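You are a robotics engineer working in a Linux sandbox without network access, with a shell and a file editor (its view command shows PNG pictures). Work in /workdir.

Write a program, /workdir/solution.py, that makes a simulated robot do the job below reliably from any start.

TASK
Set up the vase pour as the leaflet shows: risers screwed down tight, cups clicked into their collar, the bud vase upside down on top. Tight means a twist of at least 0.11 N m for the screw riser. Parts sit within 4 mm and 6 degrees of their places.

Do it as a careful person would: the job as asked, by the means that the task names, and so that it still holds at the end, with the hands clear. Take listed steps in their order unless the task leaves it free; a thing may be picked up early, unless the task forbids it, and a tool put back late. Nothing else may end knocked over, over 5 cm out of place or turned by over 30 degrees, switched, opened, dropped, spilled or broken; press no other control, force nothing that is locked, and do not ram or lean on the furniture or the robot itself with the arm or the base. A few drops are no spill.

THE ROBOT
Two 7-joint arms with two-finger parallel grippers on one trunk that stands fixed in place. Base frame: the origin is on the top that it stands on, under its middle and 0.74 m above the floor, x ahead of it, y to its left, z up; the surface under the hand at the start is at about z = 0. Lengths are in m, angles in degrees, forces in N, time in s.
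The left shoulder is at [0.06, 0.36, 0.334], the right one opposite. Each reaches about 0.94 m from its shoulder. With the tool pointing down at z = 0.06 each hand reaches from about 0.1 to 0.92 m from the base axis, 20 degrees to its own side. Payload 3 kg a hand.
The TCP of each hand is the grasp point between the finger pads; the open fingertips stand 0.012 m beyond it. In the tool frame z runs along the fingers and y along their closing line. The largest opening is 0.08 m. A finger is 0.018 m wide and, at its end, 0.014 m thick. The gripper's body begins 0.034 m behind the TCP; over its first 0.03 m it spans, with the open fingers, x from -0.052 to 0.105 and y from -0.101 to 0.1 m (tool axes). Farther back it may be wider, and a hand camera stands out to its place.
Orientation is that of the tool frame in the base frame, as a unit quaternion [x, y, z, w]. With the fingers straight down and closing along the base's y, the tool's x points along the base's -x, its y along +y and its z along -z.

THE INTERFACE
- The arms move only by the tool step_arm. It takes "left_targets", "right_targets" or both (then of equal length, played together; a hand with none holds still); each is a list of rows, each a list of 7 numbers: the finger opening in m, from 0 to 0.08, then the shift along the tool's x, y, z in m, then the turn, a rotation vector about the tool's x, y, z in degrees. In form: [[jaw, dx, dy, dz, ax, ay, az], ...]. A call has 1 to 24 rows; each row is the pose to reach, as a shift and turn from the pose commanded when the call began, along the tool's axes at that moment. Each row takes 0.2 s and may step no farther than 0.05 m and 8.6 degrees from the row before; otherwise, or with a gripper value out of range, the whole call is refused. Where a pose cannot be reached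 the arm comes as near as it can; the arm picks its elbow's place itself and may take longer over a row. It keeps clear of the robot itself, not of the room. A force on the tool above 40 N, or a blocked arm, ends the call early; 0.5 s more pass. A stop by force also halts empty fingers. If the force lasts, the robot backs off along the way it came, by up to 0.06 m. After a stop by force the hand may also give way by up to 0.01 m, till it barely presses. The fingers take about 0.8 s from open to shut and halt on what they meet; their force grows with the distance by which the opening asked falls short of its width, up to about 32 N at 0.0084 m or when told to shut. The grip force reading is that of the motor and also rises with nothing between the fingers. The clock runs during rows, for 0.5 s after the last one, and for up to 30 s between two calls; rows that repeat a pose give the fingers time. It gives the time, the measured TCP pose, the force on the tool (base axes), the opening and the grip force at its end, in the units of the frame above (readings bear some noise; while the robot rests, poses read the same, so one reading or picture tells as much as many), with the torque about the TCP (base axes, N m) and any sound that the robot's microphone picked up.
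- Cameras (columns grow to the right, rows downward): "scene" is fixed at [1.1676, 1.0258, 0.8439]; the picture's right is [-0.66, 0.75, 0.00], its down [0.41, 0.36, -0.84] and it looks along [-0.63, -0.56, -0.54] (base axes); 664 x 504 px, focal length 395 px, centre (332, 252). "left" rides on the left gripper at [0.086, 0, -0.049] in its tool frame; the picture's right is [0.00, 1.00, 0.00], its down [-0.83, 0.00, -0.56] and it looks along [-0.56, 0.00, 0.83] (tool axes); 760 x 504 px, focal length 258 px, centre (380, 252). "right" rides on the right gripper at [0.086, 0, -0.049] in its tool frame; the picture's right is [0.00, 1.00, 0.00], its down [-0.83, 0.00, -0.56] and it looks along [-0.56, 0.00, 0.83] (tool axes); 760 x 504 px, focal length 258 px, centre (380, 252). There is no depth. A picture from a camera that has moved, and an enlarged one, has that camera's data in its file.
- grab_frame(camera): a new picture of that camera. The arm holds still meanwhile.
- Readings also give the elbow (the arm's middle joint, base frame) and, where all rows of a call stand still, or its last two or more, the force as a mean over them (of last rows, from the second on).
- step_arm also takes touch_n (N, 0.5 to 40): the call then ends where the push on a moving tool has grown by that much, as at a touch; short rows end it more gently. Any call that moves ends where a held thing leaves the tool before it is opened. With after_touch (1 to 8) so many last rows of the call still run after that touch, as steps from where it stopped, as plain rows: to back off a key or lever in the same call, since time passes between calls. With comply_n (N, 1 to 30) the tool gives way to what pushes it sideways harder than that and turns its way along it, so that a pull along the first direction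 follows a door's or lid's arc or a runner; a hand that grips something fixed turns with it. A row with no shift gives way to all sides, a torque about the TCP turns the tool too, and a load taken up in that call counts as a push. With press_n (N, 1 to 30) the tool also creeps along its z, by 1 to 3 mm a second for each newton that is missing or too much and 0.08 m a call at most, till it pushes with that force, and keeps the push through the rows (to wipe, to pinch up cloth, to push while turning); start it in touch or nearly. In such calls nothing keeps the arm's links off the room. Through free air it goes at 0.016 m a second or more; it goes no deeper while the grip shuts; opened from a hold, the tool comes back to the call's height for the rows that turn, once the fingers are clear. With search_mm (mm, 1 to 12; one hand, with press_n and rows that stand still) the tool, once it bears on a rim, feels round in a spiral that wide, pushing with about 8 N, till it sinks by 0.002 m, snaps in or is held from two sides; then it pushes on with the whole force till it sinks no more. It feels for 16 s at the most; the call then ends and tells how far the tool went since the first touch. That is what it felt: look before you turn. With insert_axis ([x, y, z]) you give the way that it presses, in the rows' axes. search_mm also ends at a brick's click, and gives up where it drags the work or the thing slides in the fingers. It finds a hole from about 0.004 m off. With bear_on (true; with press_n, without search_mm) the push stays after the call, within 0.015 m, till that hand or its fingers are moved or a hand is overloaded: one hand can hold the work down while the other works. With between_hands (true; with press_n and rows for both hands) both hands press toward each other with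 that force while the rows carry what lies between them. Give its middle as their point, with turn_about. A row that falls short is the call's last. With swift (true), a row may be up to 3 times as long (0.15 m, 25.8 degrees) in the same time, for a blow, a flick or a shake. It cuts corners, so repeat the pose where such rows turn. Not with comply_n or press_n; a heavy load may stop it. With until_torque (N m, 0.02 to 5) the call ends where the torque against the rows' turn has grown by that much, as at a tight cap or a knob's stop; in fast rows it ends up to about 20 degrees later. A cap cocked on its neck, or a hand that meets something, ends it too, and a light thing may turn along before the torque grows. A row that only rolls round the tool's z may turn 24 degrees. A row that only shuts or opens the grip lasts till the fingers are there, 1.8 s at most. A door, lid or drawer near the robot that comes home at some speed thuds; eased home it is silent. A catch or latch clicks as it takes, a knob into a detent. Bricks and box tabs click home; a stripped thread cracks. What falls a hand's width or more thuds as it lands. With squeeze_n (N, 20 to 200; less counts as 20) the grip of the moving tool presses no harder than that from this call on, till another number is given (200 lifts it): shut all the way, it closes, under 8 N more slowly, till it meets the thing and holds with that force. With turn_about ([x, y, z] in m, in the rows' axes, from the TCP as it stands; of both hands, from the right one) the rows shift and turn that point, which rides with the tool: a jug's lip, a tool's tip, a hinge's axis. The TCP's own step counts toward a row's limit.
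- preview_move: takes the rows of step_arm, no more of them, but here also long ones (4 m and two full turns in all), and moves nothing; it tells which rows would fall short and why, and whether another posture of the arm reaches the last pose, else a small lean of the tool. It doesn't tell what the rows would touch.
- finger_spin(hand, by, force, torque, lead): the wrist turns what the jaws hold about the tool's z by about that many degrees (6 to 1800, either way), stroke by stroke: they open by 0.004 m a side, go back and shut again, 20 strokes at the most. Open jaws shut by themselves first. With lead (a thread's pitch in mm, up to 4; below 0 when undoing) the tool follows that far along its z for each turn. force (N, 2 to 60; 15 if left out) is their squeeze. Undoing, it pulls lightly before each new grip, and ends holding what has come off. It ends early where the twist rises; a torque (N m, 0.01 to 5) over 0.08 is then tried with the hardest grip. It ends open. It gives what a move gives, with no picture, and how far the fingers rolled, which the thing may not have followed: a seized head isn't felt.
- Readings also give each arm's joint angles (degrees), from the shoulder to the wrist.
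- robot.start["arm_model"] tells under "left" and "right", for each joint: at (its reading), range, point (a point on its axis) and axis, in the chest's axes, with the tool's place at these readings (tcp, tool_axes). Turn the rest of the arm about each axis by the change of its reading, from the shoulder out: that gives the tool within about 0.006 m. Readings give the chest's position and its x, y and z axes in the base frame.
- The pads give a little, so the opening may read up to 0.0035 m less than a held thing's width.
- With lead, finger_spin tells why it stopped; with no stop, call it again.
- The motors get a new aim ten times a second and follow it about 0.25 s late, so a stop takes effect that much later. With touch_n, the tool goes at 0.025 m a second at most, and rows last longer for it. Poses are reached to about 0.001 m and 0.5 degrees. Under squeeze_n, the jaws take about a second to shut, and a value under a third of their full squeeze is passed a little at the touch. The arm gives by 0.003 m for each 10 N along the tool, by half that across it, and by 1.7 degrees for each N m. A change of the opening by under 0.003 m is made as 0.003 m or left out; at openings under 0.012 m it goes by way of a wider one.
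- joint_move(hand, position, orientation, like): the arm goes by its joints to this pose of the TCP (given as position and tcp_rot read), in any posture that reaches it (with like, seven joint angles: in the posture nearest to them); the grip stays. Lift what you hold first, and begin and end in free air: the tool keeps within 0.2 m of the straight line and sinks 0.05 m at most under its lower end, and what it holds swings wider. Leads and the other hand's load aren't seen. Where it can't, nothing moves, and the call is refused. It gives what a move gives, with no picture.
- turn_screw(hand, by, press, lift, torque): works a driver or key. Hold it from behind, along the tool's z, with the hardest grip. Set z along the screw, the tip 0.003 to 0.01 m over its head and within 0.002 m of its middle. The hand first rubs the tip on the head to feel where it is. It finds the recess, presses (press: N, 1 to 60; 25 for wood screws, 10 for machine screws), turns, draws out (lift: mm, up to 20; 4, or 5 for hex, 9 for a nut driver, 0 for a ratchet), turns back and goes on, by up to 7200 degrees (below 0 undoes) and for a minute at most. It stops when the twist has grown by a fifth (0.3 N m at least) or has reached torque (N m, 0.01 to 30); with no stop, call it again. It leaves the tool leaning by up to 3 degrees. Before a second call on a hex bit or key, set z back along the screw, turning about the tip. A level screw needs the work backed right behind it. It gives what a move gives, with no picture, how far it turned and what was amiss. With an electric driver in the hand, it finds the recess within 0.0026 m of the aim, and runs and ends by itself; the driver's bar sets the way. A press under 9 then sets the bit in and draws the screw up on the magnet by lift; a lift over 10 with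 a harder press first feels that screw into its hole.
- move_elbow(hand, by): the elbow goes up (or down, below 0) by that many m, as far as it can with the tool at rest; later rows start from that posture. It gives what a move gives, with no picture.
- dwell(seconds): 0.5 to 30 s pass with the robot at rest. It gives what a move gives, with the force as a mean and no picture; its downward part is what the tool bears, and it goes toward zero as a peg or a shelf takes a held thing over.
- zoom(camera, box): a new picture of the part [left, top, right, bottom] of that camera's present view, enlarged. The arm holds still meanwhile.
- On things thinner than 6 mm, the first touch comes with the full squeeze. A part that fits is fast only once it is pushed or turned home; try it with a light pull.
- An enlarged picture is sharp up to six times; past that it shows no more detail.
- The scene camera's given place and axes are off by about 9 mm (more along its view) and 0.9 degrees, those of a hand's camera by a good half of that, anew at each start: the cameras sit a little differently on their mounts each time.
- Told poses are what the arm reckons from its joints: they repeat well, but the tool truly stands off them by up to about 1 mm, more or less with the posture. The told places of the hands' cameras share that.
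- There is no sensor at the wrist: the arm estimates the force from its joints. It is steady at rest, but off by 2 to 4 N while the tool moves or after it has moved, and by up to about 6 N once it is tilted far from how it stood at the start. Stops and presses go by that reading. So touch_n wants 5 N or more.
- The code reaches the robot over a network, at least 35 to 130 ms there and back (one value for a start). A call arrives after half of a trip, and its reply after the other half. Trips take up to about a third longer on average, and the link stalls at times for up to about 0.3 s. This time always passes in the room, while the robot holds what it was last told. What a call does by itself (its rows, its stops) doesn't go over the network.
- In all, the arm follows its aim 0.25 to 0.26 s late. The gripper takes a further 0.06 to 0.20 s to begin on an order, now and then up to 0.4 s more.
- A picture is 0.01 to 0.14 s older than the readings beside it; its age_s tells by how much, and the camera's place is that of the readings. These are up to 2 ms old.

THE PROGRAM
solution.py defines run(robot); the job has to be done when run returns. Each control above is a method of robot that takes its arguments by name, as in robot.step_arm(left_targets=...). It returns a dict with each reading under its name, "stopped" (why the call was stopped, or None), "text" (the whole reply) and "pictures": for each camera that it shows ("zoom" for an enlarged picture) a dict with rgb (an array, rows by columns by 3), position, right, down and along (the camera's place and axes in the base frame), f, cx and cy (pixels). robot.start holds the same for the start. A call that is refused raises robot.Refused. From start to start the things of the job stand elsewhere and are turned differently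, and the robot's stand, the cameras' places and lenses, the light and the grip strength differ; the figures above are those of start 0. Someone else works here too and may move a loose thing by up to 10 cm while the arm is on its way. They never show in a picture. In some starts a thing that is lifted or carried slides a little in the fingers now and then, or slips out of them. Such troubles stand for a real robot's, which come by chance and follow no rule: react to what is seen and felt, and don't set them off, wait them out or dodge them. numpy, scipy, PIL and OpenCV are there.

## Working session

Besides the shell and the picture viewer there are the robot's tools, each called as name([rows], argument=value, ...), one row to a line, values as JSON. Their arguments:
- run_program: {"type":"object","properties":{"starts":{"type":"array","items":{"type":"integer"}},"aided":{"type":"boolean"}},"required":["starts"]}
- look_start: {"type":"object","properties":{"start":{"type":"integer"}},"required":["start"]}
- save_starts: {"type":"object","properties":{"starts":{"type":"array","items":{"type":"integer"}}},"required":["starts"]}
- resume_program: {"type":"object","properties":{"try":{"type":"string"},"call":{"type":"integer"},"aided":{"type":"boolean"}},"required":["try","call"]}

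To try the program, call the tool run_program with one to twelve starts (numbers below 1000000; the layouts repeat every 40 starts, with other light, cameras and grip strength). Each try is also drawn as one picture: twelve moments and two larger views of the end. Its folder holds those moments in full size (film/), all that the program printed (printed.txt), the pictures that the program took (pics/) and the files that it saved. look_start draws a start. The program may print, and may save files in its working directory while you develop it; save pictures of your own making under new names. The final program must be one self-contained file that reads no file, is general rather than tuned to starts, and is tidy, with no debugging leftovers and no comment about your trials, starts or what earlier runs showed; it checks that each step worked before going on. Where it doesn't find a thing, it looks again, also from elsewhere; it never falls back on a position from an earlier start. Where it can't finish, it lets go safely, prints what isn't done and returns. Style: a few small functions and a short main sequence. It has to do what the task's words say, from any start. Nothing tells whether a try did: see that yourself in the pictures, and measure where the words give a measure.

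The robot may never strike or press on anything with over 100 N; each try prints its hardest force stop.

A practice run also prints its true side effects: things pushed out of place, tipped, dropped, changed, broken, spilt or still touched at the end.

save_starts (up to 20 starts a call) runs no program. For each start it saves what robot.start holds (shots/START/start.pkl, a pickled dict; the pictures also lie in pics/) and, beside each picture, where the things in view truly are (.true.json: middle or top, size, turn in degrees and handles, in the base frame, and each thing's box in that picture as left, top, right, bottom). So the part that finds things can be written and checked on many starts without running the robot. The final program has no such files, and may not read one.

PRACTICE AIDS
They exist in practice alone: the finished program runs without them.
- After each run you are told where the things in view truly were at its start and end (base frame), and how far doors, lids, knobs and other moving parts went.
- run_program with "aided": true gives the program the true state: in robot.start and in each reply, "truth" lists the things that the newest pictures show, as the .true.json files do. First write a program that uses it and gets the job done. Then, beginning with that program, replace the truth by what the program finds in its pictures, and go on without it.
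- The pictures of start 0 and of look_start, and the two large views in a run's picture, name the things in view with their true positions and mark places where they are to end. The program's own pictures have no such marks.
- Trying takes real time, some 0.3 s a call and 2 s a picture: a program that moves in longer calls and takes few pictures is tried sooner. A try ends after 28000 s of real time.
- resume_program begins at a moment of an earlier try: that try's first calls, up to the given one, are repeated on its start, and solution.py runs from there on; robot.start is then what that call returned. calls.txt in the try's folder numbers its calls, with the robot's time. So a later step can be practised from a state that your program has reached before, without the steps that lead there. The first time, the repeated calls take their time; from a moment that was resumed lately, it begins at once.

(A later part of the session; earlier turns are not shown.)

```bash
cd /workdir; ls; wc -l src/*; diff -r src /tmp/src_v35 | head -200
```

```text
build.py
cache
cal9.pkl
dev.py
e1.py
e2.py
e3.py
ed.py
few.py
fixes.pkl
found0.pkl
found1.pkl
found10.pkl
found11.pkl
found2.pkl
found3.pkl
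found4.pkl
found5.pkl
found6.pkl
found7.pkl
found8.pkl
found9.pkl
hv.py
lg.sh
lib0.py
lint.py
m.png
m2.png
mall.sh
mo.txt
mock.py
mont.py
o.txt
o1.txt
o2.txt
pads.pkl
pics
pv.py
r1.pkl
r2.pkl
r3.pkl
recon.py
runs
scenes.py
shots
solution.py
src
start0
t.py
t10.py
t11.py
t12.py
t13.py
t14.py
t15.py
t16.py
t17.py
t18.py
t19.py
t2.py
t20.py
t21.py
t22.py
t23.py
t24.py
t25.py
t26.py
t27.py
t28.py
t29.py
t3.py
t30.py
t31.py
t32.py
t33.py
t34.py
t35.py
t36.py
t37.py
t38.py
t39.py
t4.py
t40.py
t41.py
t42.py
t43.py
t44.py
t45.py
t46.py
t47.py
t48.py
t49.py
t5.py
t50.py
t51.py
t52.py
t53.py
t54.py
t55.py
t56.py
t57.py
t58.py
t59.py
t6.py
t60.py
t61.py
t62.py
t63.py
t64.py
t65.py
t7.py
t8.py
t9.py
tv.py
xc2.py
xc3.py
xcarry.py
xhand.py
xshove.py
   120 src/a_geom.py
    73 src/b_kin.py
    99 src/c_shape.py
   163 src/d_cam.py
   215 src/e_see.py
   150 src/f_world.py
   232 src/g_arm.py
   165 src/h_survey.py
   328 src/i_handle.py
   127 src/j_canvas.py
   231 src/k_job.py
    48 src/x_base.py
    16 src/x_cal.py
   103 src/x_dev.py
    23 src/x_e1.py
    15 src/x_e2.py
  2108 total
diff -r src/f_world.py /tmp/src_v35/f_world.py
63,64c63
<         self.pan = self.studs = self.desk = self.block = None
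<         self.cleared, self.setbacks = np.zeros(3), 0
---
>         self.pan, self.desk, self.cleared, self.setbacks = None, None, np.zeros(3), 0
diff -r src/g_arm.py /tmp/src_v35/g_arm.py
80c80
<     def keeps_off(self, postures, balls, margin, without=()):
---
>     def keeps_off(self, postures, balls, margin):
82c82
<         gaps, tips = self.gaps(postures, balls, without), carried(balls, self.chain.forward(postures)[0])[:, len(PALM), :3]
---
>         gaps, tips = self.gaps(postures, balls), carried(balls, self.chain.forward(postures)[0])[:, len(PALM), :3]
116,121d115
<     def course(self, posture, start, goal, level, exits):
<         """The postures on a straight way from start by way of level to goal, if the exits stay open there, or None."""
<         postures = self.chain.follow(posture, [start, *arch(start, goal, level, 0.02, 6)])
<         if postures is not None and self.chain.room(postures[-1]) > 10 and self.can_leave(postures[-1], goal, exits, PALM[:0]):
<             return postures
< 
123a118
>         balls = hand_balls(self.width, self.held)
125,130c120,126
<             postures = self.course(self.q, self.T, goal, level, exits)
<             if postures is not None and self.keeps_off(postures, hand_balls(self.width, self.held), 0.016):
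<                 stops = self.T, raised(self.T, level), raised(goal, level), goal
<                 for start, stop in zip(stops, stops[1:]):
<                     self.move(stop, start=start)  # From the planned start, so that a half turn goes the checked way round.
<                 return True
---
>             postures = self.chain.follow(self.q, [self.T, *arch(self.T, goal, level, 0.02, 6)])
>             if postures is not None and self.chain.room(postures[-1]) > 10 and self.keeps_off(postures, balls, 0.016):
>                 if self.can_leave(postures[-1], goal, exits, balls[:0]):
>                     stops = self.T, raised(self.T, level), raised(goal, level), goal
>                     for start, stop in zip(stops, stops[1:]):
>                         self.move(stop, start=start)  # From the planned start, so that a half turn goes the checked way round.
>                     return True
diff -r src/h_survey.py /tmp/src_v35/h_survey.py
69,70c69
<     scene.pan, scene.boards, scene.desk, scene.block = pan, boards, desk, known[0].T
<     scene.studs = sorted(STUDS, key=lambda stud: -apply(pan.T, stud)[1])  # Far ones first: no riser is carried over another.
---
>     scene.pan, scene.boards, scene.desk = pan, boards, desk
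diff -r src/i_handle.py /tmp/src_v35/i_handle.py
90c90
< def best_reachable(arm, options, grip, balls, lift, without=(), toll=lambda tool: 0):
---
> def best_reachable(arm, options, grip, balls, lift, without=()):
97,98c97,98
<             if posture is not None and (cost := cost + arm.chain.strain(posture)) < best[0]:
<                 best = min(best, (cost + toll(tool), frame, posture), key=lambda option: option[0])
---
>             if posture is not None and cost + arm.chain.strain(posture) < best[0]:
>                 best = cost + arm.chain.strain(posture), frame, posture
102,117d101
< def carry_toll(arm, posture, start, balls, lift, without=()):
<     """What it costs to carry a thing from start to a tool pose: the higher above that pose it has to go, the more."""
<     def toll(tool):
<         above = shifted(tool, lift * Z)
<         levels = [level for level in LEVELS[1:-2:2] if level > above[2, 3] - 0.02]
<         for level in levels:
<             postures = arm.course(posture, start, above, level, (-lift * Z, -lift * Z - BACK_OFF * tool[:3, 2]))
<             if postures is None:
<                 break
<             if arm.keeps_off(postures, balls, 0.016, without):
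<                 return 10 * (level - levels[0])
<         return 0.5 * len(levels)
< 
<     return toll
< 
< 
131,133c115
<                 lifted, loaded = shifted(frame @ grip, LIFT * Z), hand_balls(opening(thing.kind, grip), Thing(thing.kind, inverse(grip)))
<                 toll = carry_toll(arm, posture, lifted, loaded, depth + HOVER, [thing])
<                 cost += pick_cost + best_reachable(arm, puts[:24], grip, balls, depth + HOVER, [thing], toll)[0]
---
>                 cost += pick_cost + best_reachable(arm, puts[:24], grip, balls, depth + HOVER, [thing])[0]
146,147c128
<     toll = carry_toll(arm, arm.q, arm.T, hand_balls(arm.width, arm.held), depth + HOVER)
<     cost, goal, posture = best_reachable(arm, ranked(arm, goals, grip, balls), grip, balls, depth + HOVER, toll=toll)
---
>     cost, goal, posture = best_reachable(arm, ranked(arm, goals, grip, balls), grip, balls, depth + HOVER)
diff -r src/k_job.py /tmp/src_v35/k_job.py
17c17
<         spot = apply(pan.T, scene.studs[scene.count(RISER)]) if kind is RISER else pan.middle
---
>         spot = apply(pan.T, STUDS[scene.count(RISER)]) if kind is RISER else pan.middle
```

```bash
cd /workdir; cat src/f_world.py src/g_arm.py
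```

```text
# ---------------------------------------------------------------- room to move

def rod(a, b, radius):
    """A row of balls, each as x, y, z and radius."""
    return np.linspace([*a, radius], [*b, radius], 2 + int(np.linalg.norm(np.subtract(a, b)) / radius))


def beads(points, radius):
    return np.column_stack([points, np.full(len(points), radius)])


PALM = np.vstack([rod((x, -y, z), (x, y, z), radius) for x, y, z, radius in (
    (0, 0.078, -0.068, 0.036), (0.011, 0.092, -0.046, 0.014), (-0.011, 0.092, -0.046, 0.014),
    (-0.044, 0.01, -0.05, 0.013), (-0.04, 0.01, -0.072, 0.019), (0.08, 0.008, -0.071, 0.029),
    (0.045, 0.005, -0.09, 0.026), (0.012, 0.068, -0.137, 0.032), (-0.012, 0.068, -0.137, 0.032),
    (0, 0, -0.135, 0.05), (0, 0, -0.175, 0.052), (0, 0, -0.235, 0.062))])
# The forearm from the wrist on: along its own axis, and along the wrist's axis, to which side it bulges.
FOREARM = np.array([[-back, aside] for back, bulge in ((0, 0.075), (0.06, 0.07), (0.12, 0.06), (0.18, 0.05), (0.24, 0.02))
                    for aside in (0, bulge)] + [[-0.3, 0]])
ARM_RADIUS = 0.085


def hand_balls(jaw, held=None):
    """Balls in the tool frame that cover the hand and what it holds."""
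    spots = np.array(list(product((-1, 0, 1), (-1, 1), (-1, 1))))
    fingers = np.vstack([middle + spots * half for middle, half in finger_boxes(jaw)])
    return np.vstack([PALM, beads(fingers, 0.001), beads(held.skin if held else np.zeros((0, 3)), 0)])


def carried(balls, poses):
    """Balls of a moving frame at each of its poses."""
    points = balls[:, :3] @ poses[:, :3, :3].transpose(0, 2, 1) + poses[:, None, :3, 3]
    return np.concatenate([points, np.broadcast_to(balls[:, 3:], (*points.shape[:2], 1))], 2)


def arm_balls(chain, postures, hand):
    """Balls that cover hand, wrist and forearm in each posture."""
    poses, joints, directions = chain.forward(postures)
    mirrored = np.sign(chain.axes[4] @ (chain.points[5] - chain.points[3]))
    centres = np.concatenate([joints[:, 5:6] + mirrored * FOREARM @ directions[:, 4:6], joints[:, 3:4]], 1)
    return np.concatenate([carried(hand, poses), np.insert(centres, 3, ARM_RADIUS, 2)], 1)


def gap_between(a, b):
    """For two sets of balls, or two equally long series of them, how far they stay apart."""
    apart = np.linalg.norm(a[..., :, None, :3] - b[..., None, :, :3], axis=-1)
    return (apart - a[..., :, None, 3] - b[..., None, :, 3]).min((-1, -2))


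PAN_PIECES = [cuboid((0, 0, -0.007), (0.25, 0.2, 0.006)),
              *(cuboid((side * 0.126, 0, 0), (0.022, 0.218, 0.02)) for side in (-1, 1)),
              *(cuboid((0, side * 0.0985, 0), (0.273, 0.022, 0.02)) for side in (-1, 1)),
              *(post(stud - Z * 0.01, 0.006, STUD_TIP) for stud in STUDS)]


class Scene:
    """What is known of the desk: furniture that stays, the pan, the parts built on it and the loose ones."""

    def __init__(self):
        self.fixed, self.boards, self.built, self.loose = [], [], [], []
        self.pan = self.studs = self.desk = self.block = None
        self.cleared, self.setbacks = np.zeros(3), 0

    def part(self, kind):
        """The pan, or what was last built in of a kind, if anything."""
        return {thing.kind: thing for thing in [self.pan, *self.built]}.get(kind)

    def count(self, kind):
        return sum(thing.kind is kind for thing in self.built)

    def whims(self, count):
        """Chance costs that make the same plan less likely after each setback."""
        return np.random.uniform(0, 0.4 * min(self.setbacks, 3), count)

    def obstacles(self):
        pan = [Thing(piece.kind, self.pan.T @ piece.T) for piece in PAN_PIECES] if self.pan else []
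        return [*self.fixed, *self.boards, *pan, *self.built, *self.loose]

    def give(self, thing):
        """How far the hand may brush a thing aside; after several setbacks, light ones that lie about yield a little."""
        lies_about = thing.kind in (RISER, SLIM, COLLAR, LEVEL) and thing.middle[2] < 0.035 and thing in self.loose
        return lies_about * 0.003 * np.clip(self.setbacks - 2, 0, 3)

    def gaps(self, balls, without=()):
        """For each set of balls, how far it stays from the desk and from each obstacle (told up to 0.05 m)."""
        points, radii = balls[..., :3], balls[..., 3]
        gaps = [(points[..., 2] - radii).min(-1)]
        for thing in self.obstacles():
            if thing not in without:
                local = apply(inverse(thing.T), points)
                near = (np.abs(local) - thing.kind.half).max(-1) < radii + 0.05
                gap = np.full(radii.shape, 0.05)
                gap[near] = thing.kind.distance(local[near]) - radii[near] + self.give(thing)
                gaps.append(gap.min(-1))
        return np.minimum(np.stack(gaps, -1), 0.05)

    def risk(self, balls, without=()):
        """For each set of balls, a cost that grows as things come close and is infinite where they touch."""
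        gaps = self.gaps(balls, without)
        return np.where(gaps.min(-1) > 0, np.exp(-np.abs(gaps) / 0.005).sum(-1), np.inf)

    def inland(self, point):
        """How far a point is inside the desk's edge."""
        return cv2.pointPolygonTest(self.desk, tuple(point[:2]), True)

    def hems_in(self, thing):
        """Whether a thing that rests on the desk or a board is close to something that cannot be moved."""
        firm = [other for other in self.obstacles() if other not in self.loose + self.boards]
        return thing.skin[:, 2].min() < 0.015 and min(other.distance(thing.skin).min() for other in firm) < 0.03

    def drop(self, thing):
        """How far a thing is above the desk, a board, the pan's floor or the canvas; below 0 if sunk in."""
        skin, floor = thing.skin, 0
        for other in self.obstacles():
            if other.kind in (BOARD, CANVAS, PAN_PIECES[0].kind) and other.middle[2] < thing.middle[2] - 0.005:
                over = (np.abs(apply(inverse(other.T), skin)) < other.kind.half)[:, :2].all(1)
                floor = np.maximum(floor, over * (other.middle[2] + other.kind.half[2]))
        return (skin[:, 2] - floor).min()

    def doubt(self, thing):
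        """A cost for a pose in which a thing floats or is sunk."""
        on_stud = self.pan and min(flat_gap(thing.middle, stud) for stud in apply(self.pan.T, STUDS)) < 0.006
        return 0.25 * (thing.axis[2] < 0.9) if on_stud else np.clip(40 * (abs(self.drop(thing)) - 0.003), 0, 0.25)

    def move_pan(self, T):
        for thing in self.built:
            thing.T = T @ inverse(self.pan.T) @ thing.T
        self.pan.T = T

    def free_spots(self, thing, radius, liking, shoulder, count=6):
        """Level places with room around them where a thing of that radius can be put down, the best liked first."""
        spots = floor_grid((0.3, 0.76), (-0.52, 0.53), 0, 0.015).reshape(-1, 3)
        spots = spots[[self.inland(spot) > 0.05 + radius for spot in spots]]
        for board in self.boards:
            inside = (np.abs(apply(inverse(board.T), spots)) - board.kind.half)[:, :2].max(1)
            spots[inside < 0, 2] = board.kind.height
            spots = spots[np.abs(inside) > radius + 0.005]
        others = [other for other in self.obstacles() if other is not thing and other not in self.boards]
        room = np.min([np.minimum(other.distance(spots + Z * 0.015) - 0.05 * (other.kind is CANVAS),
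                                  other.distance(spots + Z * 0.25) - 0.09) for other in others], 0) - radius
        far = np.linalg.norm((spots - shoulder)[:, :2], axis=1)
        awkward = np.maximum(0.44 - np.hypot(spots[:, 0] - shoulder[0], np.abs(spots[:, 1]) - abs(shoulder[1])), far - 0.68)
        score = np.where((room > 0.012) & (far < 0.75), np.minimum(room, 0.09), -1) + liking(spots) - 0.6 * awkward.clip(0)
        best = []
        while len(best) < count and score.max() > -1:
            best.append(spots[score.argmax()])
            score[np.linalg.norm(spots - best[-1], axis=1) < 0.07] = -1
        return best


# ---------------------------------------------------------------- the arms

DETOURS = [np.radians([turn_in, -lift, 0, bend, 0, wrist, 0]) for lift, bend, wrist, turn_in in sorted(
    product((0, 12, 25, 45), (0, 20, -20), (0, 35), (0, 15, -15)), key=np.linalg.norm)]
BACK_OFF, LIFT = 0.06, 0.03
LEVELS = (0, 0.075, 0.09, 0.11, 0.135, 0.16, 0.195, 0.23, 0.28, 0.33, 0.38)


class Arm:
    """One arm with its hand and camera; held is the thing in the fingers, posed in the tool frame, and grasp a view of it."""

    def __init__(self, robot, side, scene):
        self.robot, self.side, self.scene, self.chain = robot, side, scene, Chain(robot.start, side)
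        self.mirror = np.array([1, 1 if side == "right" else -1, 1])
        self.fix, self.gain, self.jaw = np.eye(4), np.ones(3), OPEN
        self.held = self.grasp = self.other = None
        self.read(robot.start)

    def read(self, reply):
        side = self.side
        self.T = pose(reply[f"{side}_position"], Rotation.from_quat(reply[f"{side}_tcp_rot"]).as_matrix())
        self.q, self.width = np.radians(reply[f"{side}_joint angles"]), reply[f"{side}_width"]
        if self.held and self.width < 0.5 * self.held.kind.half[1]:
            name, self.held = self.held.kind.name, None
            raise Trouble(f"the {name} is no longer in the fingers")

    def call(self, control, **arguments):
        try:
            reply = getattr(self.robot, control)(**arguments)
        except self.robot.Refused as refusal:
            raise Refusal(f"{control} was refused: {refusal}") from None
        self.read(reply)
        return reply

    def rows(self, poses, start=None):
        moves = [inverse(self.T if start is None else start) @ T for T in poses]
        rows = [[self.jaw, *T[:3, 3], *Rotation.from_matrix(T[:3, :3]).as_rotvec(degrees=True)] for T in moves]
        return {f"{self.side}_targets": np.array(rows).tolist()}

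    def set_jaw(self, jaw, **options):
        if jaw != self.jaw or options:
            self.jaw = jaw
            self.call("step_arm", **self.rows([self.T] * 2), **options)

    def slide(self, goal, step=0.025, start=None, **options):
        """Moves the tool toward goal in a straight line, gently if it holds something; tells whether nothing stopped it."""
        start = self.T if start is None else start
        poses = line(start, goal, min(step, 0.012), 5) if self.held else line(start, goal, step, 7)
        return not any(self.call("step_arm", **self.rows(poses[k:k + 24]), **options)["stopped"]
                       for k in range(0, len(poses), 24))

    def arrives(self, goal, **options):
        """Slides to goal, unless the tool is there already; tells whether it got there."""
        return np.abs(goal - self.T).max() < 0.0005 or (
            self.slide(goal, **options) and np.linalg.norm((goal - self.T)[:3, 3]) < 0.005)

    def move(self, goal, **options):
        if not self.arrives(goal, **options):
            raise Trouble(f"the {self.side} hand was held up")

    def sink(self, goal):
        """Feels its way toward goal till the tool is held up; tells whether that happened."""
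        while True:
            before = self.T
            if self.slide(goal, step=0.002, touch_n=5):
                return False
            if np.linalg.norm((self.T - before)[:3, 3]) < 0.0015:
                return True

    def gaps(self, postures, balls, without=()):
        """For each posture, how far the arm stays from the desk, from each obstacle and from the other arm."""
        balls, other = arm_balls(self.chain, postures, balls), arm_balls(self.other.chain, self.other.q[None], PALM[::3])
        return np.column_stack([self.scene.gaps(balls, without), gap_between(balls, other) - 0.012])

    def is_clear(self, postures, balls, margin=0.0, without=()):
        return self.gaps(postures, balls, without).min() > margin

    def keeps_off(self, postures, balls, margin, without=()):
        """Whether the arm keeps a gap of margin, less only near the ends, when it passes through postures."""
        gaps, tips = self.gaps(postures, balls, without), carried(balls, self.chain.forward(postures)[0])[:, len(PALM), :3]
        need = [gaps[end] - 0.2 * np.abs(gaps[end]) - 0.0005 + 0.15 * np.linalg.norm(tips - tips[end], axis=1)[:, None]
                for end in (0, -1)]
        return np.all(gaps >= np.minimum(np.minimum(*need), margin))

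    def way(self, posture, T, shift):
        """The postures on a straight way from T, or None."""
        return self.chain.follow(posture, [T, *line(T, shifted(T, shift), 0.015, 7)])

    def can_leave(self, posture, T, exits, balls, margin=0.0, without=()):
        ways = (self.way(posture, T, shift) for shift in exits)
        return all(way is not None and self.is_clear(way, balls, margin, without) for way in ways)

    def posture(self, T, balls, exits=(Z * 0.01,), margin=0.0, without=()):
        """A posture that reaches T and can leave it by each of the shifts in exits, or None."""
        return next((q for q in self.chain.postures(T) if self.can_leave(q, T, exits, balls, margin, without)), None)

    def swing(self, posture):
        """Goes to a posture by the joints, in pieces that bow little, so as to keep to the way that was checked."""
        between, size = (self.q + posture) / 2, np.abs(posture - self.q)
        middle, end = self.chain.forward(np.array([between, posture]))[0]
        bow = (middle - (self.T + end) / 2)[:3, 3]
        if size[:6].max() < 1.2 and np.linalg.norm(bow) < 0.1 and middle[2, 3] > min(self.T[2, 3], end[2, 3]) - 0.025:
            try:
                if self.call("joint_move", hand=self.side, position=end[:3, 3].tolist(), like=np.degrees(posture).tolist(),
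                             orientation=Rotation.from_matrix(end[:3, :3]).as_quat().tolist())["stopped"]:
                    raise Trouble(f"the {self.side} arm was held up")
                return
            except Refusal:
                if size.max() < 0.2:
                    raise
        self.swing(between)
        self.swing(posture)

    def course(self, posture, start, goal, level, exits):
        """The postures on a straight way from start by way of level to goal, if the exits stay open there, or None."""
        postures = self.chain.follow(posture, [start, *arch(start, goal, level, 0.02, 6)])
        if postures is not None and self.chain.room(postures[-1]) > 10 and self.can_leave(postures[-1], goal, exits, PALM[:0]):
            return postures

    def glide(self, goal, exits=()):
        """Goes to goal by the lowest straight way after which the exits stay open; tells whether there is one."""
        for level in LEVELS:
            postures = self.course(self.q, self.T, goal, level, exits)
            if postures is not None and self.keeps_off(postures, hand_balls(self.width, self.held), 0.016):
                stops = self.T, raised(self.T, level), raised(goal, level), goal
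                for start, stop in zip(stops, stops[1:]):
                    self.move(stop, start=start)  # From the planned start, so that a half turn goes the checked way round.
                return True
        return False

    def travel(self, goal, posture, may_rise=True):
        """Swings to goal, rising and sinking at the ends and bending its way as far as the things between ask for."""
        balls, ends = hand_balls(self.width, self.held), []
        for level in LEVELS[:1] + LEVELS[3::2]:
            rise, sink = (Z * max(level - T[2, 3], 0) for T in (self.T, goal))
            up, down = self.way(self.q, self.T, rise), self.way(posture, goal, sink)
            if not may_rise or up is None or not (self.keeps_off(up, balls, 0) and self.is_clear(up[-1:], balls)):
                rise, up = np.zeros(3), [self.q]
            if down is not None and self.is_clear(down, balls):
                ends.append((rise, sink, up[-1], down[-1]))
        for detour, (rise, sink, first, last) in product(DETOURS, ends):
            stops = [first, (first + last) / 2 + detour, last] if detour.any() else [first, last]
            postures = np.vstack([np.linspace(a, b, 4 + int(np.abs(a - b).max() / 0.07)) for a, b in zip(stops, stops[1:])])
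            room = self.chain.room(postures)
            if room.min() > min(7, room[0], room[-1]) - 1 and self.keeps_off(postures, balls, 0.03):
                if not self.arrives(shifted(self.T, rise)):
                    return self.travel(goal, posture, may_rise=False)
                for stop in stops[1:]:
                    self.swing(stop)
                return self.move(goal, touch_n=10) if sink.any() else None
        if not self.glide(goal):
            self.edge_away(balls)
            raise Trouble(f"no free way for the {self.side} arm")

    def edge_away(self, balls):
        """Moves a little way toward where the arm has most room, so that the next plan begins from there."""
        def crowding(shift):
            way = self.way(self.q, self.T, shift)
            return np.inf if way is None else np.exp(-self.gaps(way[-1:], balls) / 0.02).sum() + self.chain.strain(way[-1])

        self.retreat(sorted(BACK_OFF * unit([v for v in product((-1, 0, 1), (-1, 0, 1), (0, 1)) if any(v)]), key=crowding))

    def approach(self, T, posture, shift):
        """Goes to where a straight move back along shift ends at T; what is held is carried low and evenly."""
        if not (self.held and self.glide(shifted(T, shift), (-shift, -shift - BACK_OFF * T[:3, 2]))):
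            if (way := self.way(posture, T, shift)) is None:
                raise Trouble(f"the {self.side} hand cannot come in straight")
            self.travel(shifted(T, shift), way[-1])

    def retreat(self, shifts):
        """Moves by the first of the shifts that leaves room, or else by the one that leaves the most."""
        balls, options = hand_balls(self.width, self.held), []
        for shift in shifts:
            way = self.way(self.q, self.T, shift)
            if way is not None:
                options.append((min(self.gaps(way[1:], balls).min(), 0), shift))
        if options:
            self.move(shifted(self.T, max(options, key=lambda option: option[0])[1]), step=0.015)

    def park(self):
        """Makes room for the other arm."""
        if self.T[1, 3] * self.mirror[1] > -0.39 or self.T[2, 3] < 0.3:
            for x, y in product((0.42, 0.52), (-0.46, -0.4)):
                rest = pose(self.mirror * (x, y, 0.34), downward(0))
                if (posture := self.posture(rest, PALM)) is not None:
                    return self.travel(rest, posture)

    def look(self):
        picture = self.robot.grab_frame(camera=self.side)["pictures"][self.side]
        return View.of(picture, self.width, self.fix, self.gain)

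    def look_from(self, tools):
        """A view from each of the tool poses that can be reached."""
        self.set_jaw(OPEN)
        views = []
        for T in tools:
            posture = self.posture(T, hand_balls(OPEN), margin=0.03)
            if posture is not None:
                self.travel(T, posture)
                views.append(self.look())
        return views

    def inspect(self, thing):
        """Two close views of a thing, from either side."""
        heights = max(0.2, 1.8 * thing.kind.reach) + np.array([0, 0.06, 0.13])
        outward = bearing(thing.middle - self.chain.points[0]) + (0, 20, -20)[self.scene.setbacks % 3]
        for height, aside, yaw, back in product(heights, (0, 0.5, -0.5), outward + np.array([0, 40, -40]), (0.1, 0.5, -0.2)):
            eyes = [thing.middle + height * (Z + turn(Z, yaw) @ (-back, aside + side, 0)) for side in (-0.55, 0.55)]
            tools = [eye_pose(eye, yaw, 22 - 50 * back) for eye in eyes]
            if all(self.posture(T, hand_balls(OPEN), margin=0.03) is not None for T in tools):
                return self.look_from(tools)
        raise Trouble(f"no place to see the {thing.kind.name} from")


def arm_for(arms, point):
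    """The arm on the side of point, with the other one parked."""
    arm = arms[int(point[1] > 0.1)]
    arm.other.park()
    return arm


def move_together(arms, paths, **options):
    """Plays a path for each arm, each beginning at the arm's present aim; tells whether nothing stopped them."""
    for k in range(1, len(paths[0]), 24):
        rows = [arm.rows(path[k:k + 24], path[k - 1]) for arm, path in zip(arms, paths)]
        reply = arms[0].call("step_arm", **rows[0], **rows[1], **options)
        arms[1].read(reply)
        if reply["stopped"]:
            return False
    return True
```

```bash
cd /workdir; cat src/i_handle.py
```

```text
# ---------------------------------------------------------------- picking and placing

# Heights above a part's foot at which it is gripped from its top, and from its side.
END_GRIP = {RISER: 0.022, SLIM: 0.095, WIDE: 0.058, COLLAR: 0.0245, VASE: 0.085, LEVEL: 0.016}
SIDE_GRIPS = {RISER: (0.022, 0.027), SLIM: (0.07, 0.088, 0.05, 0.102, 0.025), WIDE: (0.025, 0.045), COLLAR: (0.008,),
              VASE: (0.059, 0.074, 0.044, 0.022), LEVEL: (0.016, 0.024)}
STANDING_TILTS = {RISER: (0, 8, -8, 16, -16)}
HOVER, SHOVE_JAW = 0.02, 0.012


def grip_at(kind, height, pitch, short=0.003):
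    """The tool in a thing's frame, a little short of its axis at height; at pitch 0 it comes from the thing's top."""
    return pose(Z * (height - kind.height / 2), downward(0, pitch)) @ pose(-Z * short)


def side_grips(kind):
    """Grips across a thing's axis, each with its cost; shallow ones and those from foot to top come last."""
    pitches = np.arange(-180, 180, 7.5)
    grips = [(grip_at(kind, height, pitch, short), cost + 0.2 * rank ** 2) for short, cost in ((-0.002, 0), (0.003, 0.8))
             for rank, height in enumerate(SIDE_GRIPS[kind]) for pitch in pitches]
    grips += [(grip_at(kind, height, pitch, 0.008), 2.5 + 0.2 * rank ** 2)
              for rank, height in enumerate(SIDE_GRIPS[kind]) for pitch in (75, 90, 105, -75, -90, -105)]
    if kind is LEVEL:
        grips += [(pose(rot=turn(X, 90)) @ grip_at(kind, kind.height / 2, pitch, short), cost)
                  for short, cost in ((0.012, 1), (0.0145, 4)) for pitch in pitches]
    return grips + [(pose(X * 0.003, axes(-X, side * Y)), 3.5) for side in (-1, 1) if kind is RISER]


def grips_for(thing):
    """The grips that suit the way a thing rests, each with its cost."""
    kind, grips = thing.kind, side_grips(thing.kind)
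    if thing.axis[2] > 0.9:
        from_top = [(grip_at(kind, END_GRIP[kind], pitch), abs(pitch) / 12) for pitch in (0, 10, -10, 20, -20, 30, -30)]
        grips = from_top + [(grip, cost + 2) for grip, cost in grips[::2]]
    return grips + [(pose(X * along) @ grip, cost + 4) for grip, cost in grips for along in (-0.032, 0.032) if kind is LEVEL]


def opening(kind, grip):
    return min(OPEN, np.ptp(kind.skin @ grip[:3, 1]) + 0.015)


def squeeze(kind):
    return 200 if kind in (RISER, LEVEL) else 20


def like_frames(kind, T):
    """The frames in which a thing fills the same room as in T, each at no cost."""
    T = pose(T[:3, 3], axes(T[:3, 2], Z + 0.001 * X)) if kind.round else T
    return [(T @ pose(rot=turn(Z, a)), 0) for a in range(0, 360, 15 if kind.round else 180)]


def pick_frames(thing):
    """The frames in which a thing may be gripped; the level also rolls into line with pads that come a little askew."""
    frames = like_frames(thing.kind, thing.T)
    axis, rolls, cost = (X, (-15, 15), 3) if thing.kind is LEVEL else (Z, (-5, 5), 0.5)
    return frames + [(T @ pose(rot=turn(axis, roll)), cost) for T, _ in frames for roll in rolls if abs(axis @ T[2, :3]) < 0.7]


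def near_to(point):
    return lambda spots: -0.15 * np.linalg.norm(spots - point, axis=1)


def resting_frames(arm, thing, liking, tilts):
    """Frames in which a thing rests on a free spot at one of the tilts; leaning and pointing away from the robot cost."""
    radius = max(np.linalg.norm(thing.kind.skin @ turn(Y, tilt)[:2].T, axis=1).max() for tilt in tilts)
    spots = arm.scene.free_spots(thing, radius, liking, arm.chain.points[0])
    if not spots:
        raise Trouble(f"no free spot for the {thing.kind.name}")
    turns = [(turn(Z, yaw) @ turn(Y, tilt), (wrap(tilt, 90) / 12) ** 2) for yaw in range(0, 360, 30) for tilt in tilts]
    return [(rested(thing.kind, rot, spot), cost + 0.15 * rank - 20 * liked + 0.5 * rot[0, 2])
            for rank, (spot, liked) in enumerate(zip(spots, liking(np.array(spots)))) for rot, cost in turns]


def ranked(arm, frames, grip, balls, without=()):
    """The frames in which the hand has room for a grip, each after its cost, the cheapest first."""
    tools = np.array([T for T, _ in frames]) @ grip
    slant, rise = np.abs(tools[:, 2, 1]), tools[:, 2, 2]
    outward = unit((tools[:, :3, 3] - arm.chain.points[0]) * (X + Y))
    cost = [cost for _, cost in frames] + np.arccos(np.clip(-rise, -1, 1)) ** 2 + 4 * slant + arm.scene.whims(len(frames))
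    cost += np.sum((0.15 * tools[:, :3, 0] - 0.5 * tools[:, :3, 2]) * outward, 1)
    palms = carried(PALM, tools)
    possible = np.flatnonzero((slant < 0.4) & (rise < 0.4) & np.all(palms[..., 2] > palms[..., 3], 1))
    if len(possible):
        cost[possible] += arm.scene.risk(carried(balls, tools[possible]), without)
    return sorted(((cost[k], frames[k][0]) for k in possible if np.isfinite(cost[k])), key=lambda pair: pair[0])


def best_reachable(arm, options, grip, balls, lift, without=(), toll=lambda tool: 0):
    """Cost, frame and posture of the best of the ranked frames that the arm can come to and leave."""
    best = np.inf, None, None
    for cost, frame in options:
        if cost + 0.4 < best[0]:
            tool = frame @ grip
            posture = arm.posture(tool, balls, (-BACK_OFF * tool[:3, 2], lift * Z), without=without)
            if posture is not None and (cost := cost + arm.chain.strain(posture)) < best[0]:
                best = min(best, (cost + toll(tool), frame, posture), key=lambda option: option[0])
    return best


def carry_toll(arm, posture, start, balls, lift, without=()):
    """What it costs to carry a thing from start to a tool pose: the higher above that pose it has to go, the more."""
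    def toll(tool):
        above = shifted(tool, lift * Z)
        levels = [level for level in LEVELS[1:-2:2] if level > above[2, 3] - 0.02]
        for level in levels:
            postures = arm.course(posture, start, above, level, (-lift * Z, -lift * Z - BACK_OFF * tool[:3, 2]))
            if postures is None:
                break
            if arm.keeps_off(postures, balls, 0.016, without):
                return 10 * (level - levels[0])
        return 0.5 * len(levels)

    return toll


def plan_pick(arm, thing, goals, depth):
    """The grip, frame and posture with which the arm best takes a thing to bring it to one of the goals."""
    frames, grips, plans, best = pick_frames(thing), grips_for(thing), [], (np.inf,)
    for grip, cost in grips:
        balls = hand_balls(opening(thing.kind, grip))
        picks = ranked(arm, frames, grip, balls)
        puts = picks and ranked(arm, goals, grip, balls, [thing])
        if puts:
            plans.append((cost + picks[0][0] + puts[0][0], cost, grip, balls, picks, puts))
    for bound, cost, grip, balls, picks, puts in sorted(plans, key=lambda plan: plan[0])[:20]:
        if bound + 0.6 < best[0]:
            pick_cost, frame, posture = best_reachable(arm, picks[:24], grip, balls, LIFT, [thing])
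            if pick_cost < np.inf:
                lifted, loaded = shifted(frame @ grip, LIFT * Z), hand_balls(opening(thing.kind, grip), Thing(thing.kind, inverse(grip)))
                toll = carry_toll(arm, posture, lifted, loaded, depth + HOVER, [thing])
                cost += pick_cost + best_reachable(arm, puts[:24], grip, balls, depth + HOVER, [thing], toll)[0]
                best = (cost, grip, frame, posture) if cost < best[0] else best
    if best[0] == np.inf:
        at_goal = not any(ranked(arm, goals, grip, hand_balls(opening(thing.kind, grip)), [thing]) for grip, _ in grips)
        raise Blocked(f"no room to handle the {thing.kind.name}", goals[0][0][:3, 3] if at_goal else thing.middle)
    return best[1:]


def plan_put(arm, goals, depth):
    """The goal and posture that the arm best takes the held thing to, without turning it more than need be."""
    grip, now = inverse(arm.held.T), arm.T @ arm.held.T
    balls = hand_balls(opening(arm.held.kind, grip))
    goals = [(T, cost + 0.2 * Rotation.from_matrix(now[:3, :3].T @ T[:3, :3]).magnitude() ** 2) for T, cost in goals]
    toll = carry_toll(arm, arm.q, arm.T, hand_balls(arm.width, arm.held), depth + HOVER)
    cost, goal, posture = best_reachable(arm, ranked(arm, goals, grip, balls), grip, balls, depth + HOVER, toll=toll)
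    if cost == np.inf:
        raise Blocked(f"no room for the hand at the {arm.held.kind.name}'s place", goals[0][0][:3, 3])
    return goal, posture


def reach_for(arm, thing, tool, posture):
    """Brings the open fingers round a thing, after a last look that it is still there."""
    arm.set_jaw(opening(thing.kind, inverse(thing.T) @ tool))
    arm.approach(tool, posture, -BACK_OFF * tool[:3, 2])
    if vacated(thing, arm.look()):
        raise Trouble(f"the {thing.kind.name} has moved")
    arm.move(tool, touch_n=8)


def close_on(arm, held):
    """Shuts the fingers on a thing that is posed in the tool frame, and checks their opening."""
    arm.set_jaw(0, squeeze_n=squeeze(held.kind))
    if abs(held.distance(Y * arm.width / 2 + np.outer((-0.006, 0.003, 0.012), Z)).min()) > 0.005:
        raise Trouble(f"the fingers did not close on the {held.kind.name} as they should")


def check_hold(arm, view):
    """Notes how the held thing sits between the pads by now; one that has slid far has to be gripped anew."""
    if arm.grasp:
        slide, distance = slide_between(arm.held, arm.grasp, view)
        squeezed = abs(view.jaw - arm.grasp.jaw)
        arm.held, arm.grasp = Thing(arm.held.kind, slide @ arm.held.T), view if distance < LONG_SLIDE else None
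        if distance > 0.003 or squeezed > 0.003:
            raise Trouble(f"the {arm.held.kind.name} has slid in the fingers")


def pick(arm, thing, goals, depth=0.0):
    """Takes up a loose thing in a way that suits the goals; one that slides in the fingers is put back."""
    grip, frame, posture = plan_pick(arm, thing, goals, depth)
    reach_for(arm, thing, frame @ grip, posture)
    held = Thing(thing.kind, inverse(grip))
    close_on(arm, held)
    arm.held = held
    arm.scene.loose.remove(thing)
    arm.grasp = arm.look()
    arm.move(shifted(arm.T, LIFT * Z))
    try:
        check_hold(arm, arm.look())
    except Trouble:
        touch_down(arm, frame @ grip)
        let_go(arm)
        raise


def hover(arm, goals, depth=0.0, base=None):
    """Carries the held thing over the best of the goals; gives the tool pose that puts it there."""
    goal, posture = plan_put(arm, goals, depth)
    arm.approach(goal @ inverse(arm.held.T), posture, Z * (depth + HOVER))
    view = arm.look()
    check_hold(arm, view)
    if base and vacated(base, view, Thing(arm.held.kind, arm.T @ arm.held.T)):
        raise Trouble(f"the {base.kind.name} has moved")
    return goal @ inverse(arm.held.T)


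def touch_down(arm, tool, farther=0.012):
    """Lowers the held thing till it bears, to tool or a little farther; gives how far above tool that was."""
    arm.move(raised(tool, arm.T[2, 3]), step=0.01)
    arm.sink(shifted(tool, -Z * farther))
    return arm.T[2, 3] - tool[2, 3]


def let_go(arm):
    """Opens the fingers, draws them back and notes the thing as loose."""
    held, arm.held = arm.held, None
    thing = Thing(held.kind, arm.T @ held.T)
    arm.set_jaw(opening(held.kind, inverse(held.T)))
    arm.scene.loose.append(thing)
    back_off(arm)
    return thing


def back_off(arm):
    arm.retreat([-BACK_OFF * arm.T[:3, 2], BACK_OFF * unit(Z - arm.T[:3, 2]), BACK_OFF * Z])


def put_down(arm, goals):
    touch_down(arm, hover(arm, goals), LONG_SLIDE + 0.01)
    thing = let_go(arm)
    thing.T = settled(thing)
    return thing


def set_aside(arm):
    """Puts what is held down nearby: squarely if the grip allows it, or else on an edge from which it sinks to lying."""
    for lean in (0, 8, 16, 24, 36):
        tilts = {0, 180, 90 + lean, 90 - lean, lean - 90, -lean - 90}
        with suppress(Blocked):
            return put_down(arm, resting_frames(arm, arm.held, near_to(arm.T[:3, 3]), tilts))
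    raise Trouble(f"no way to put the {arm.held.kind.name} down")


def shift_to_spot(arm, thing, liking, tilts):
    """Sets a thing down on a free spot, with its axis at one of the tilts from upright."""
    goals = resting_frames(arm, thing, liking, tilts)
    pick(arm, thing, goals)
    return put_down(arm, goals)


def turn_over(arm, thing):
    """Sets a thing down a quarter turn nearer to standing on its foot."""
    far = thing.axis[2] < -0.7 or (thing.kind is LEVEL and abs(thing.T[2, 1]) > 0.7)
    tilts = (90, -90) if far else STANDING_TILTS.get(thing.kind, (0,))
    return shift_to_spot(arm, thing, near_to((2 * thing.middle + arm.scene.pan.middle) / 3), tilts)


def shoves(scene, thing):
    """Unhindered shifts along the ground that give a thing more room, the best first; what lies goes lengthwise."""
    lies = thing.kind is LEVEL or abs(thing.axis[2]) < 0.7
    length = bearing(thing.axis if thing.kind.round else thing.T[:3, 0])
    others = [other for other in scene.obstacles() if other is not thing and other not in scene.boards]
    options, least_inland = [], min(0.07, scene.inland(thing.middle) - 0.005)
    for veer, far in product((0, 8, -8, 180, 172, 188) if lies else range(0, 360, 20), (0.04, 0.07, 0.1)):
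        shift = far * heading(length + veer)
        track = thing.skin + Z * 0.002 + np.linspace(0, shift, 8)[:, None]
        gaps = scene.gaps(np.insert(track, 3, 0, 2), [thing])
        if np.all(gaps > np.minimum(gaps[0], 0) - 0.002) and scene.inland(thing.middle + shift) > least_inland:
            before, after = np.min([other.distance(track[[0, -1]]) for other in others], 0).clip(0, 0.035).mean(1)
            options.append((after - before - 0.01 * far, shift))
    return [shift for gain, shift in sorted(options, key=lambda option: -option[0]) if gain > 0.001]


def shove(arm, thing):
    """Pushes a thing that is too hemmed in for any grip aside with the fingertips."""
    balls = hand_balls(SHOVE_JAW)
    for shift in shoves(arm.scene, thing):
        way = unit(shift)
        behind = thing.middle + way * (((thing.skin - thing.middle) @ way).min() - 0.03)
        behind[2], stroke = thing.skin[:, 2].min() + FINGERTIP, shift + 0.015 * way
        frames = [(pose(behind + Z * lift + np.cross(Z, way) * aside, downward(bearing(way) + yaw, pitch)), 60 * (lift + abs(aside)))
                  for lift, aside in product((0.005, 0.012, 0.022), (0, 0.008, -0.008)) if lift < np.ptp(thing.skin[:, 2]) - 0.003
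                  for yaw, pitch in product(range(0, 360, 90), range(-45, 46, 15))]
        for _, tool in ranked(arm, frames, np.eye(4), balls):
            if (posture := arm.posture(tool, balls, (BACK_OFF * Z, stroke), without=[thing])) is not None:
                arm.set_jaw(SHOVE_JAW)
                arm.approach(tool, posture, BACK_OFF * Z)
                arm.move(tool, touch_n=8)
                arm.slide(shifted(tool, stroke), touch_n=8)
                thing.T = shifted(thing.T, way * max((arm.T - tool)[:3, 3] @ way - 0.015, 0))
                return arm.retreat([BACK_OFF * Z - 0.02 * way, BACK_OFF * Z])
    raise Blocked(f"the {thing.kind.name} cannot be pushed aside", thing.middle)


def make_room(arms, scene, room):
    """Moves the loose thing that most crowds a room to a spot away from it; what was just moved comes last."""
    def crowding(thing):
        return thing.middle[2] - thing.distance(room).min() - (flat_gap(thing.middle, scene.cleared) < 0.015)

    def liking(spots):
        apart = np.linalg.norm(spots[:, None] + Z * thing.kind.height - room, axis=2).min(1)
        return near_to(thing.middle)(spots) + np.minimum(apart - max(0.11, thing.distance(room).min() + 0.07), 0)

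    things = [thing for thing in scene.loose if thing.kind is not CANVAS and thing.distance(room).min() < 0.25]
    for thing in sorted(things, key=crowding, reverse=True):
        arm = arm_for(arms, thing.middle)
        tilt = 90 * round(angle(locate(arm, thing).axis, Z) / 90)
        with suppress(Blocked):
            scene.cleared = shift_to_spot(arm, thing, liking, {tilt, -tilt % 360}).middle
            return
        if scene.hems_in(thing):
            with suppress(Blocked):
                return shove(arm, thing)
    raise Trouble("nothing can be moved out of the way")


def come_over(arm, thing, height, jaw):
    """Brings the fingers, pointing down, over a standing thing; gives the tool pose at height above its foot."""
    grip, balls = grip_at(thing.kind, height, 0, 0), hand_balls(jaw)
    frames = like_frames(thing.kind, pose(thing.middle, axes(Z, thing.T[:3, 0])))
    frames = [(T, 0.2 * np.radians(angle((T @ grip)[:3, 0], arm.T[:3, 0])) ** 2) for T, _ in frames]
    _, frame, posture = best_reachable(arm, ranked(arm, frames, grip, balls, [thing]), grip, balls, LIFT, [thing])
    if frame is None:
        raise Blocked(f"no room over the {thing.kind.name}", thing.middle)
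    arm.set_jaw(jaw)
    arm.approach(frame @ grip, posture, Z * 0.035)
    return frame @ grip
```

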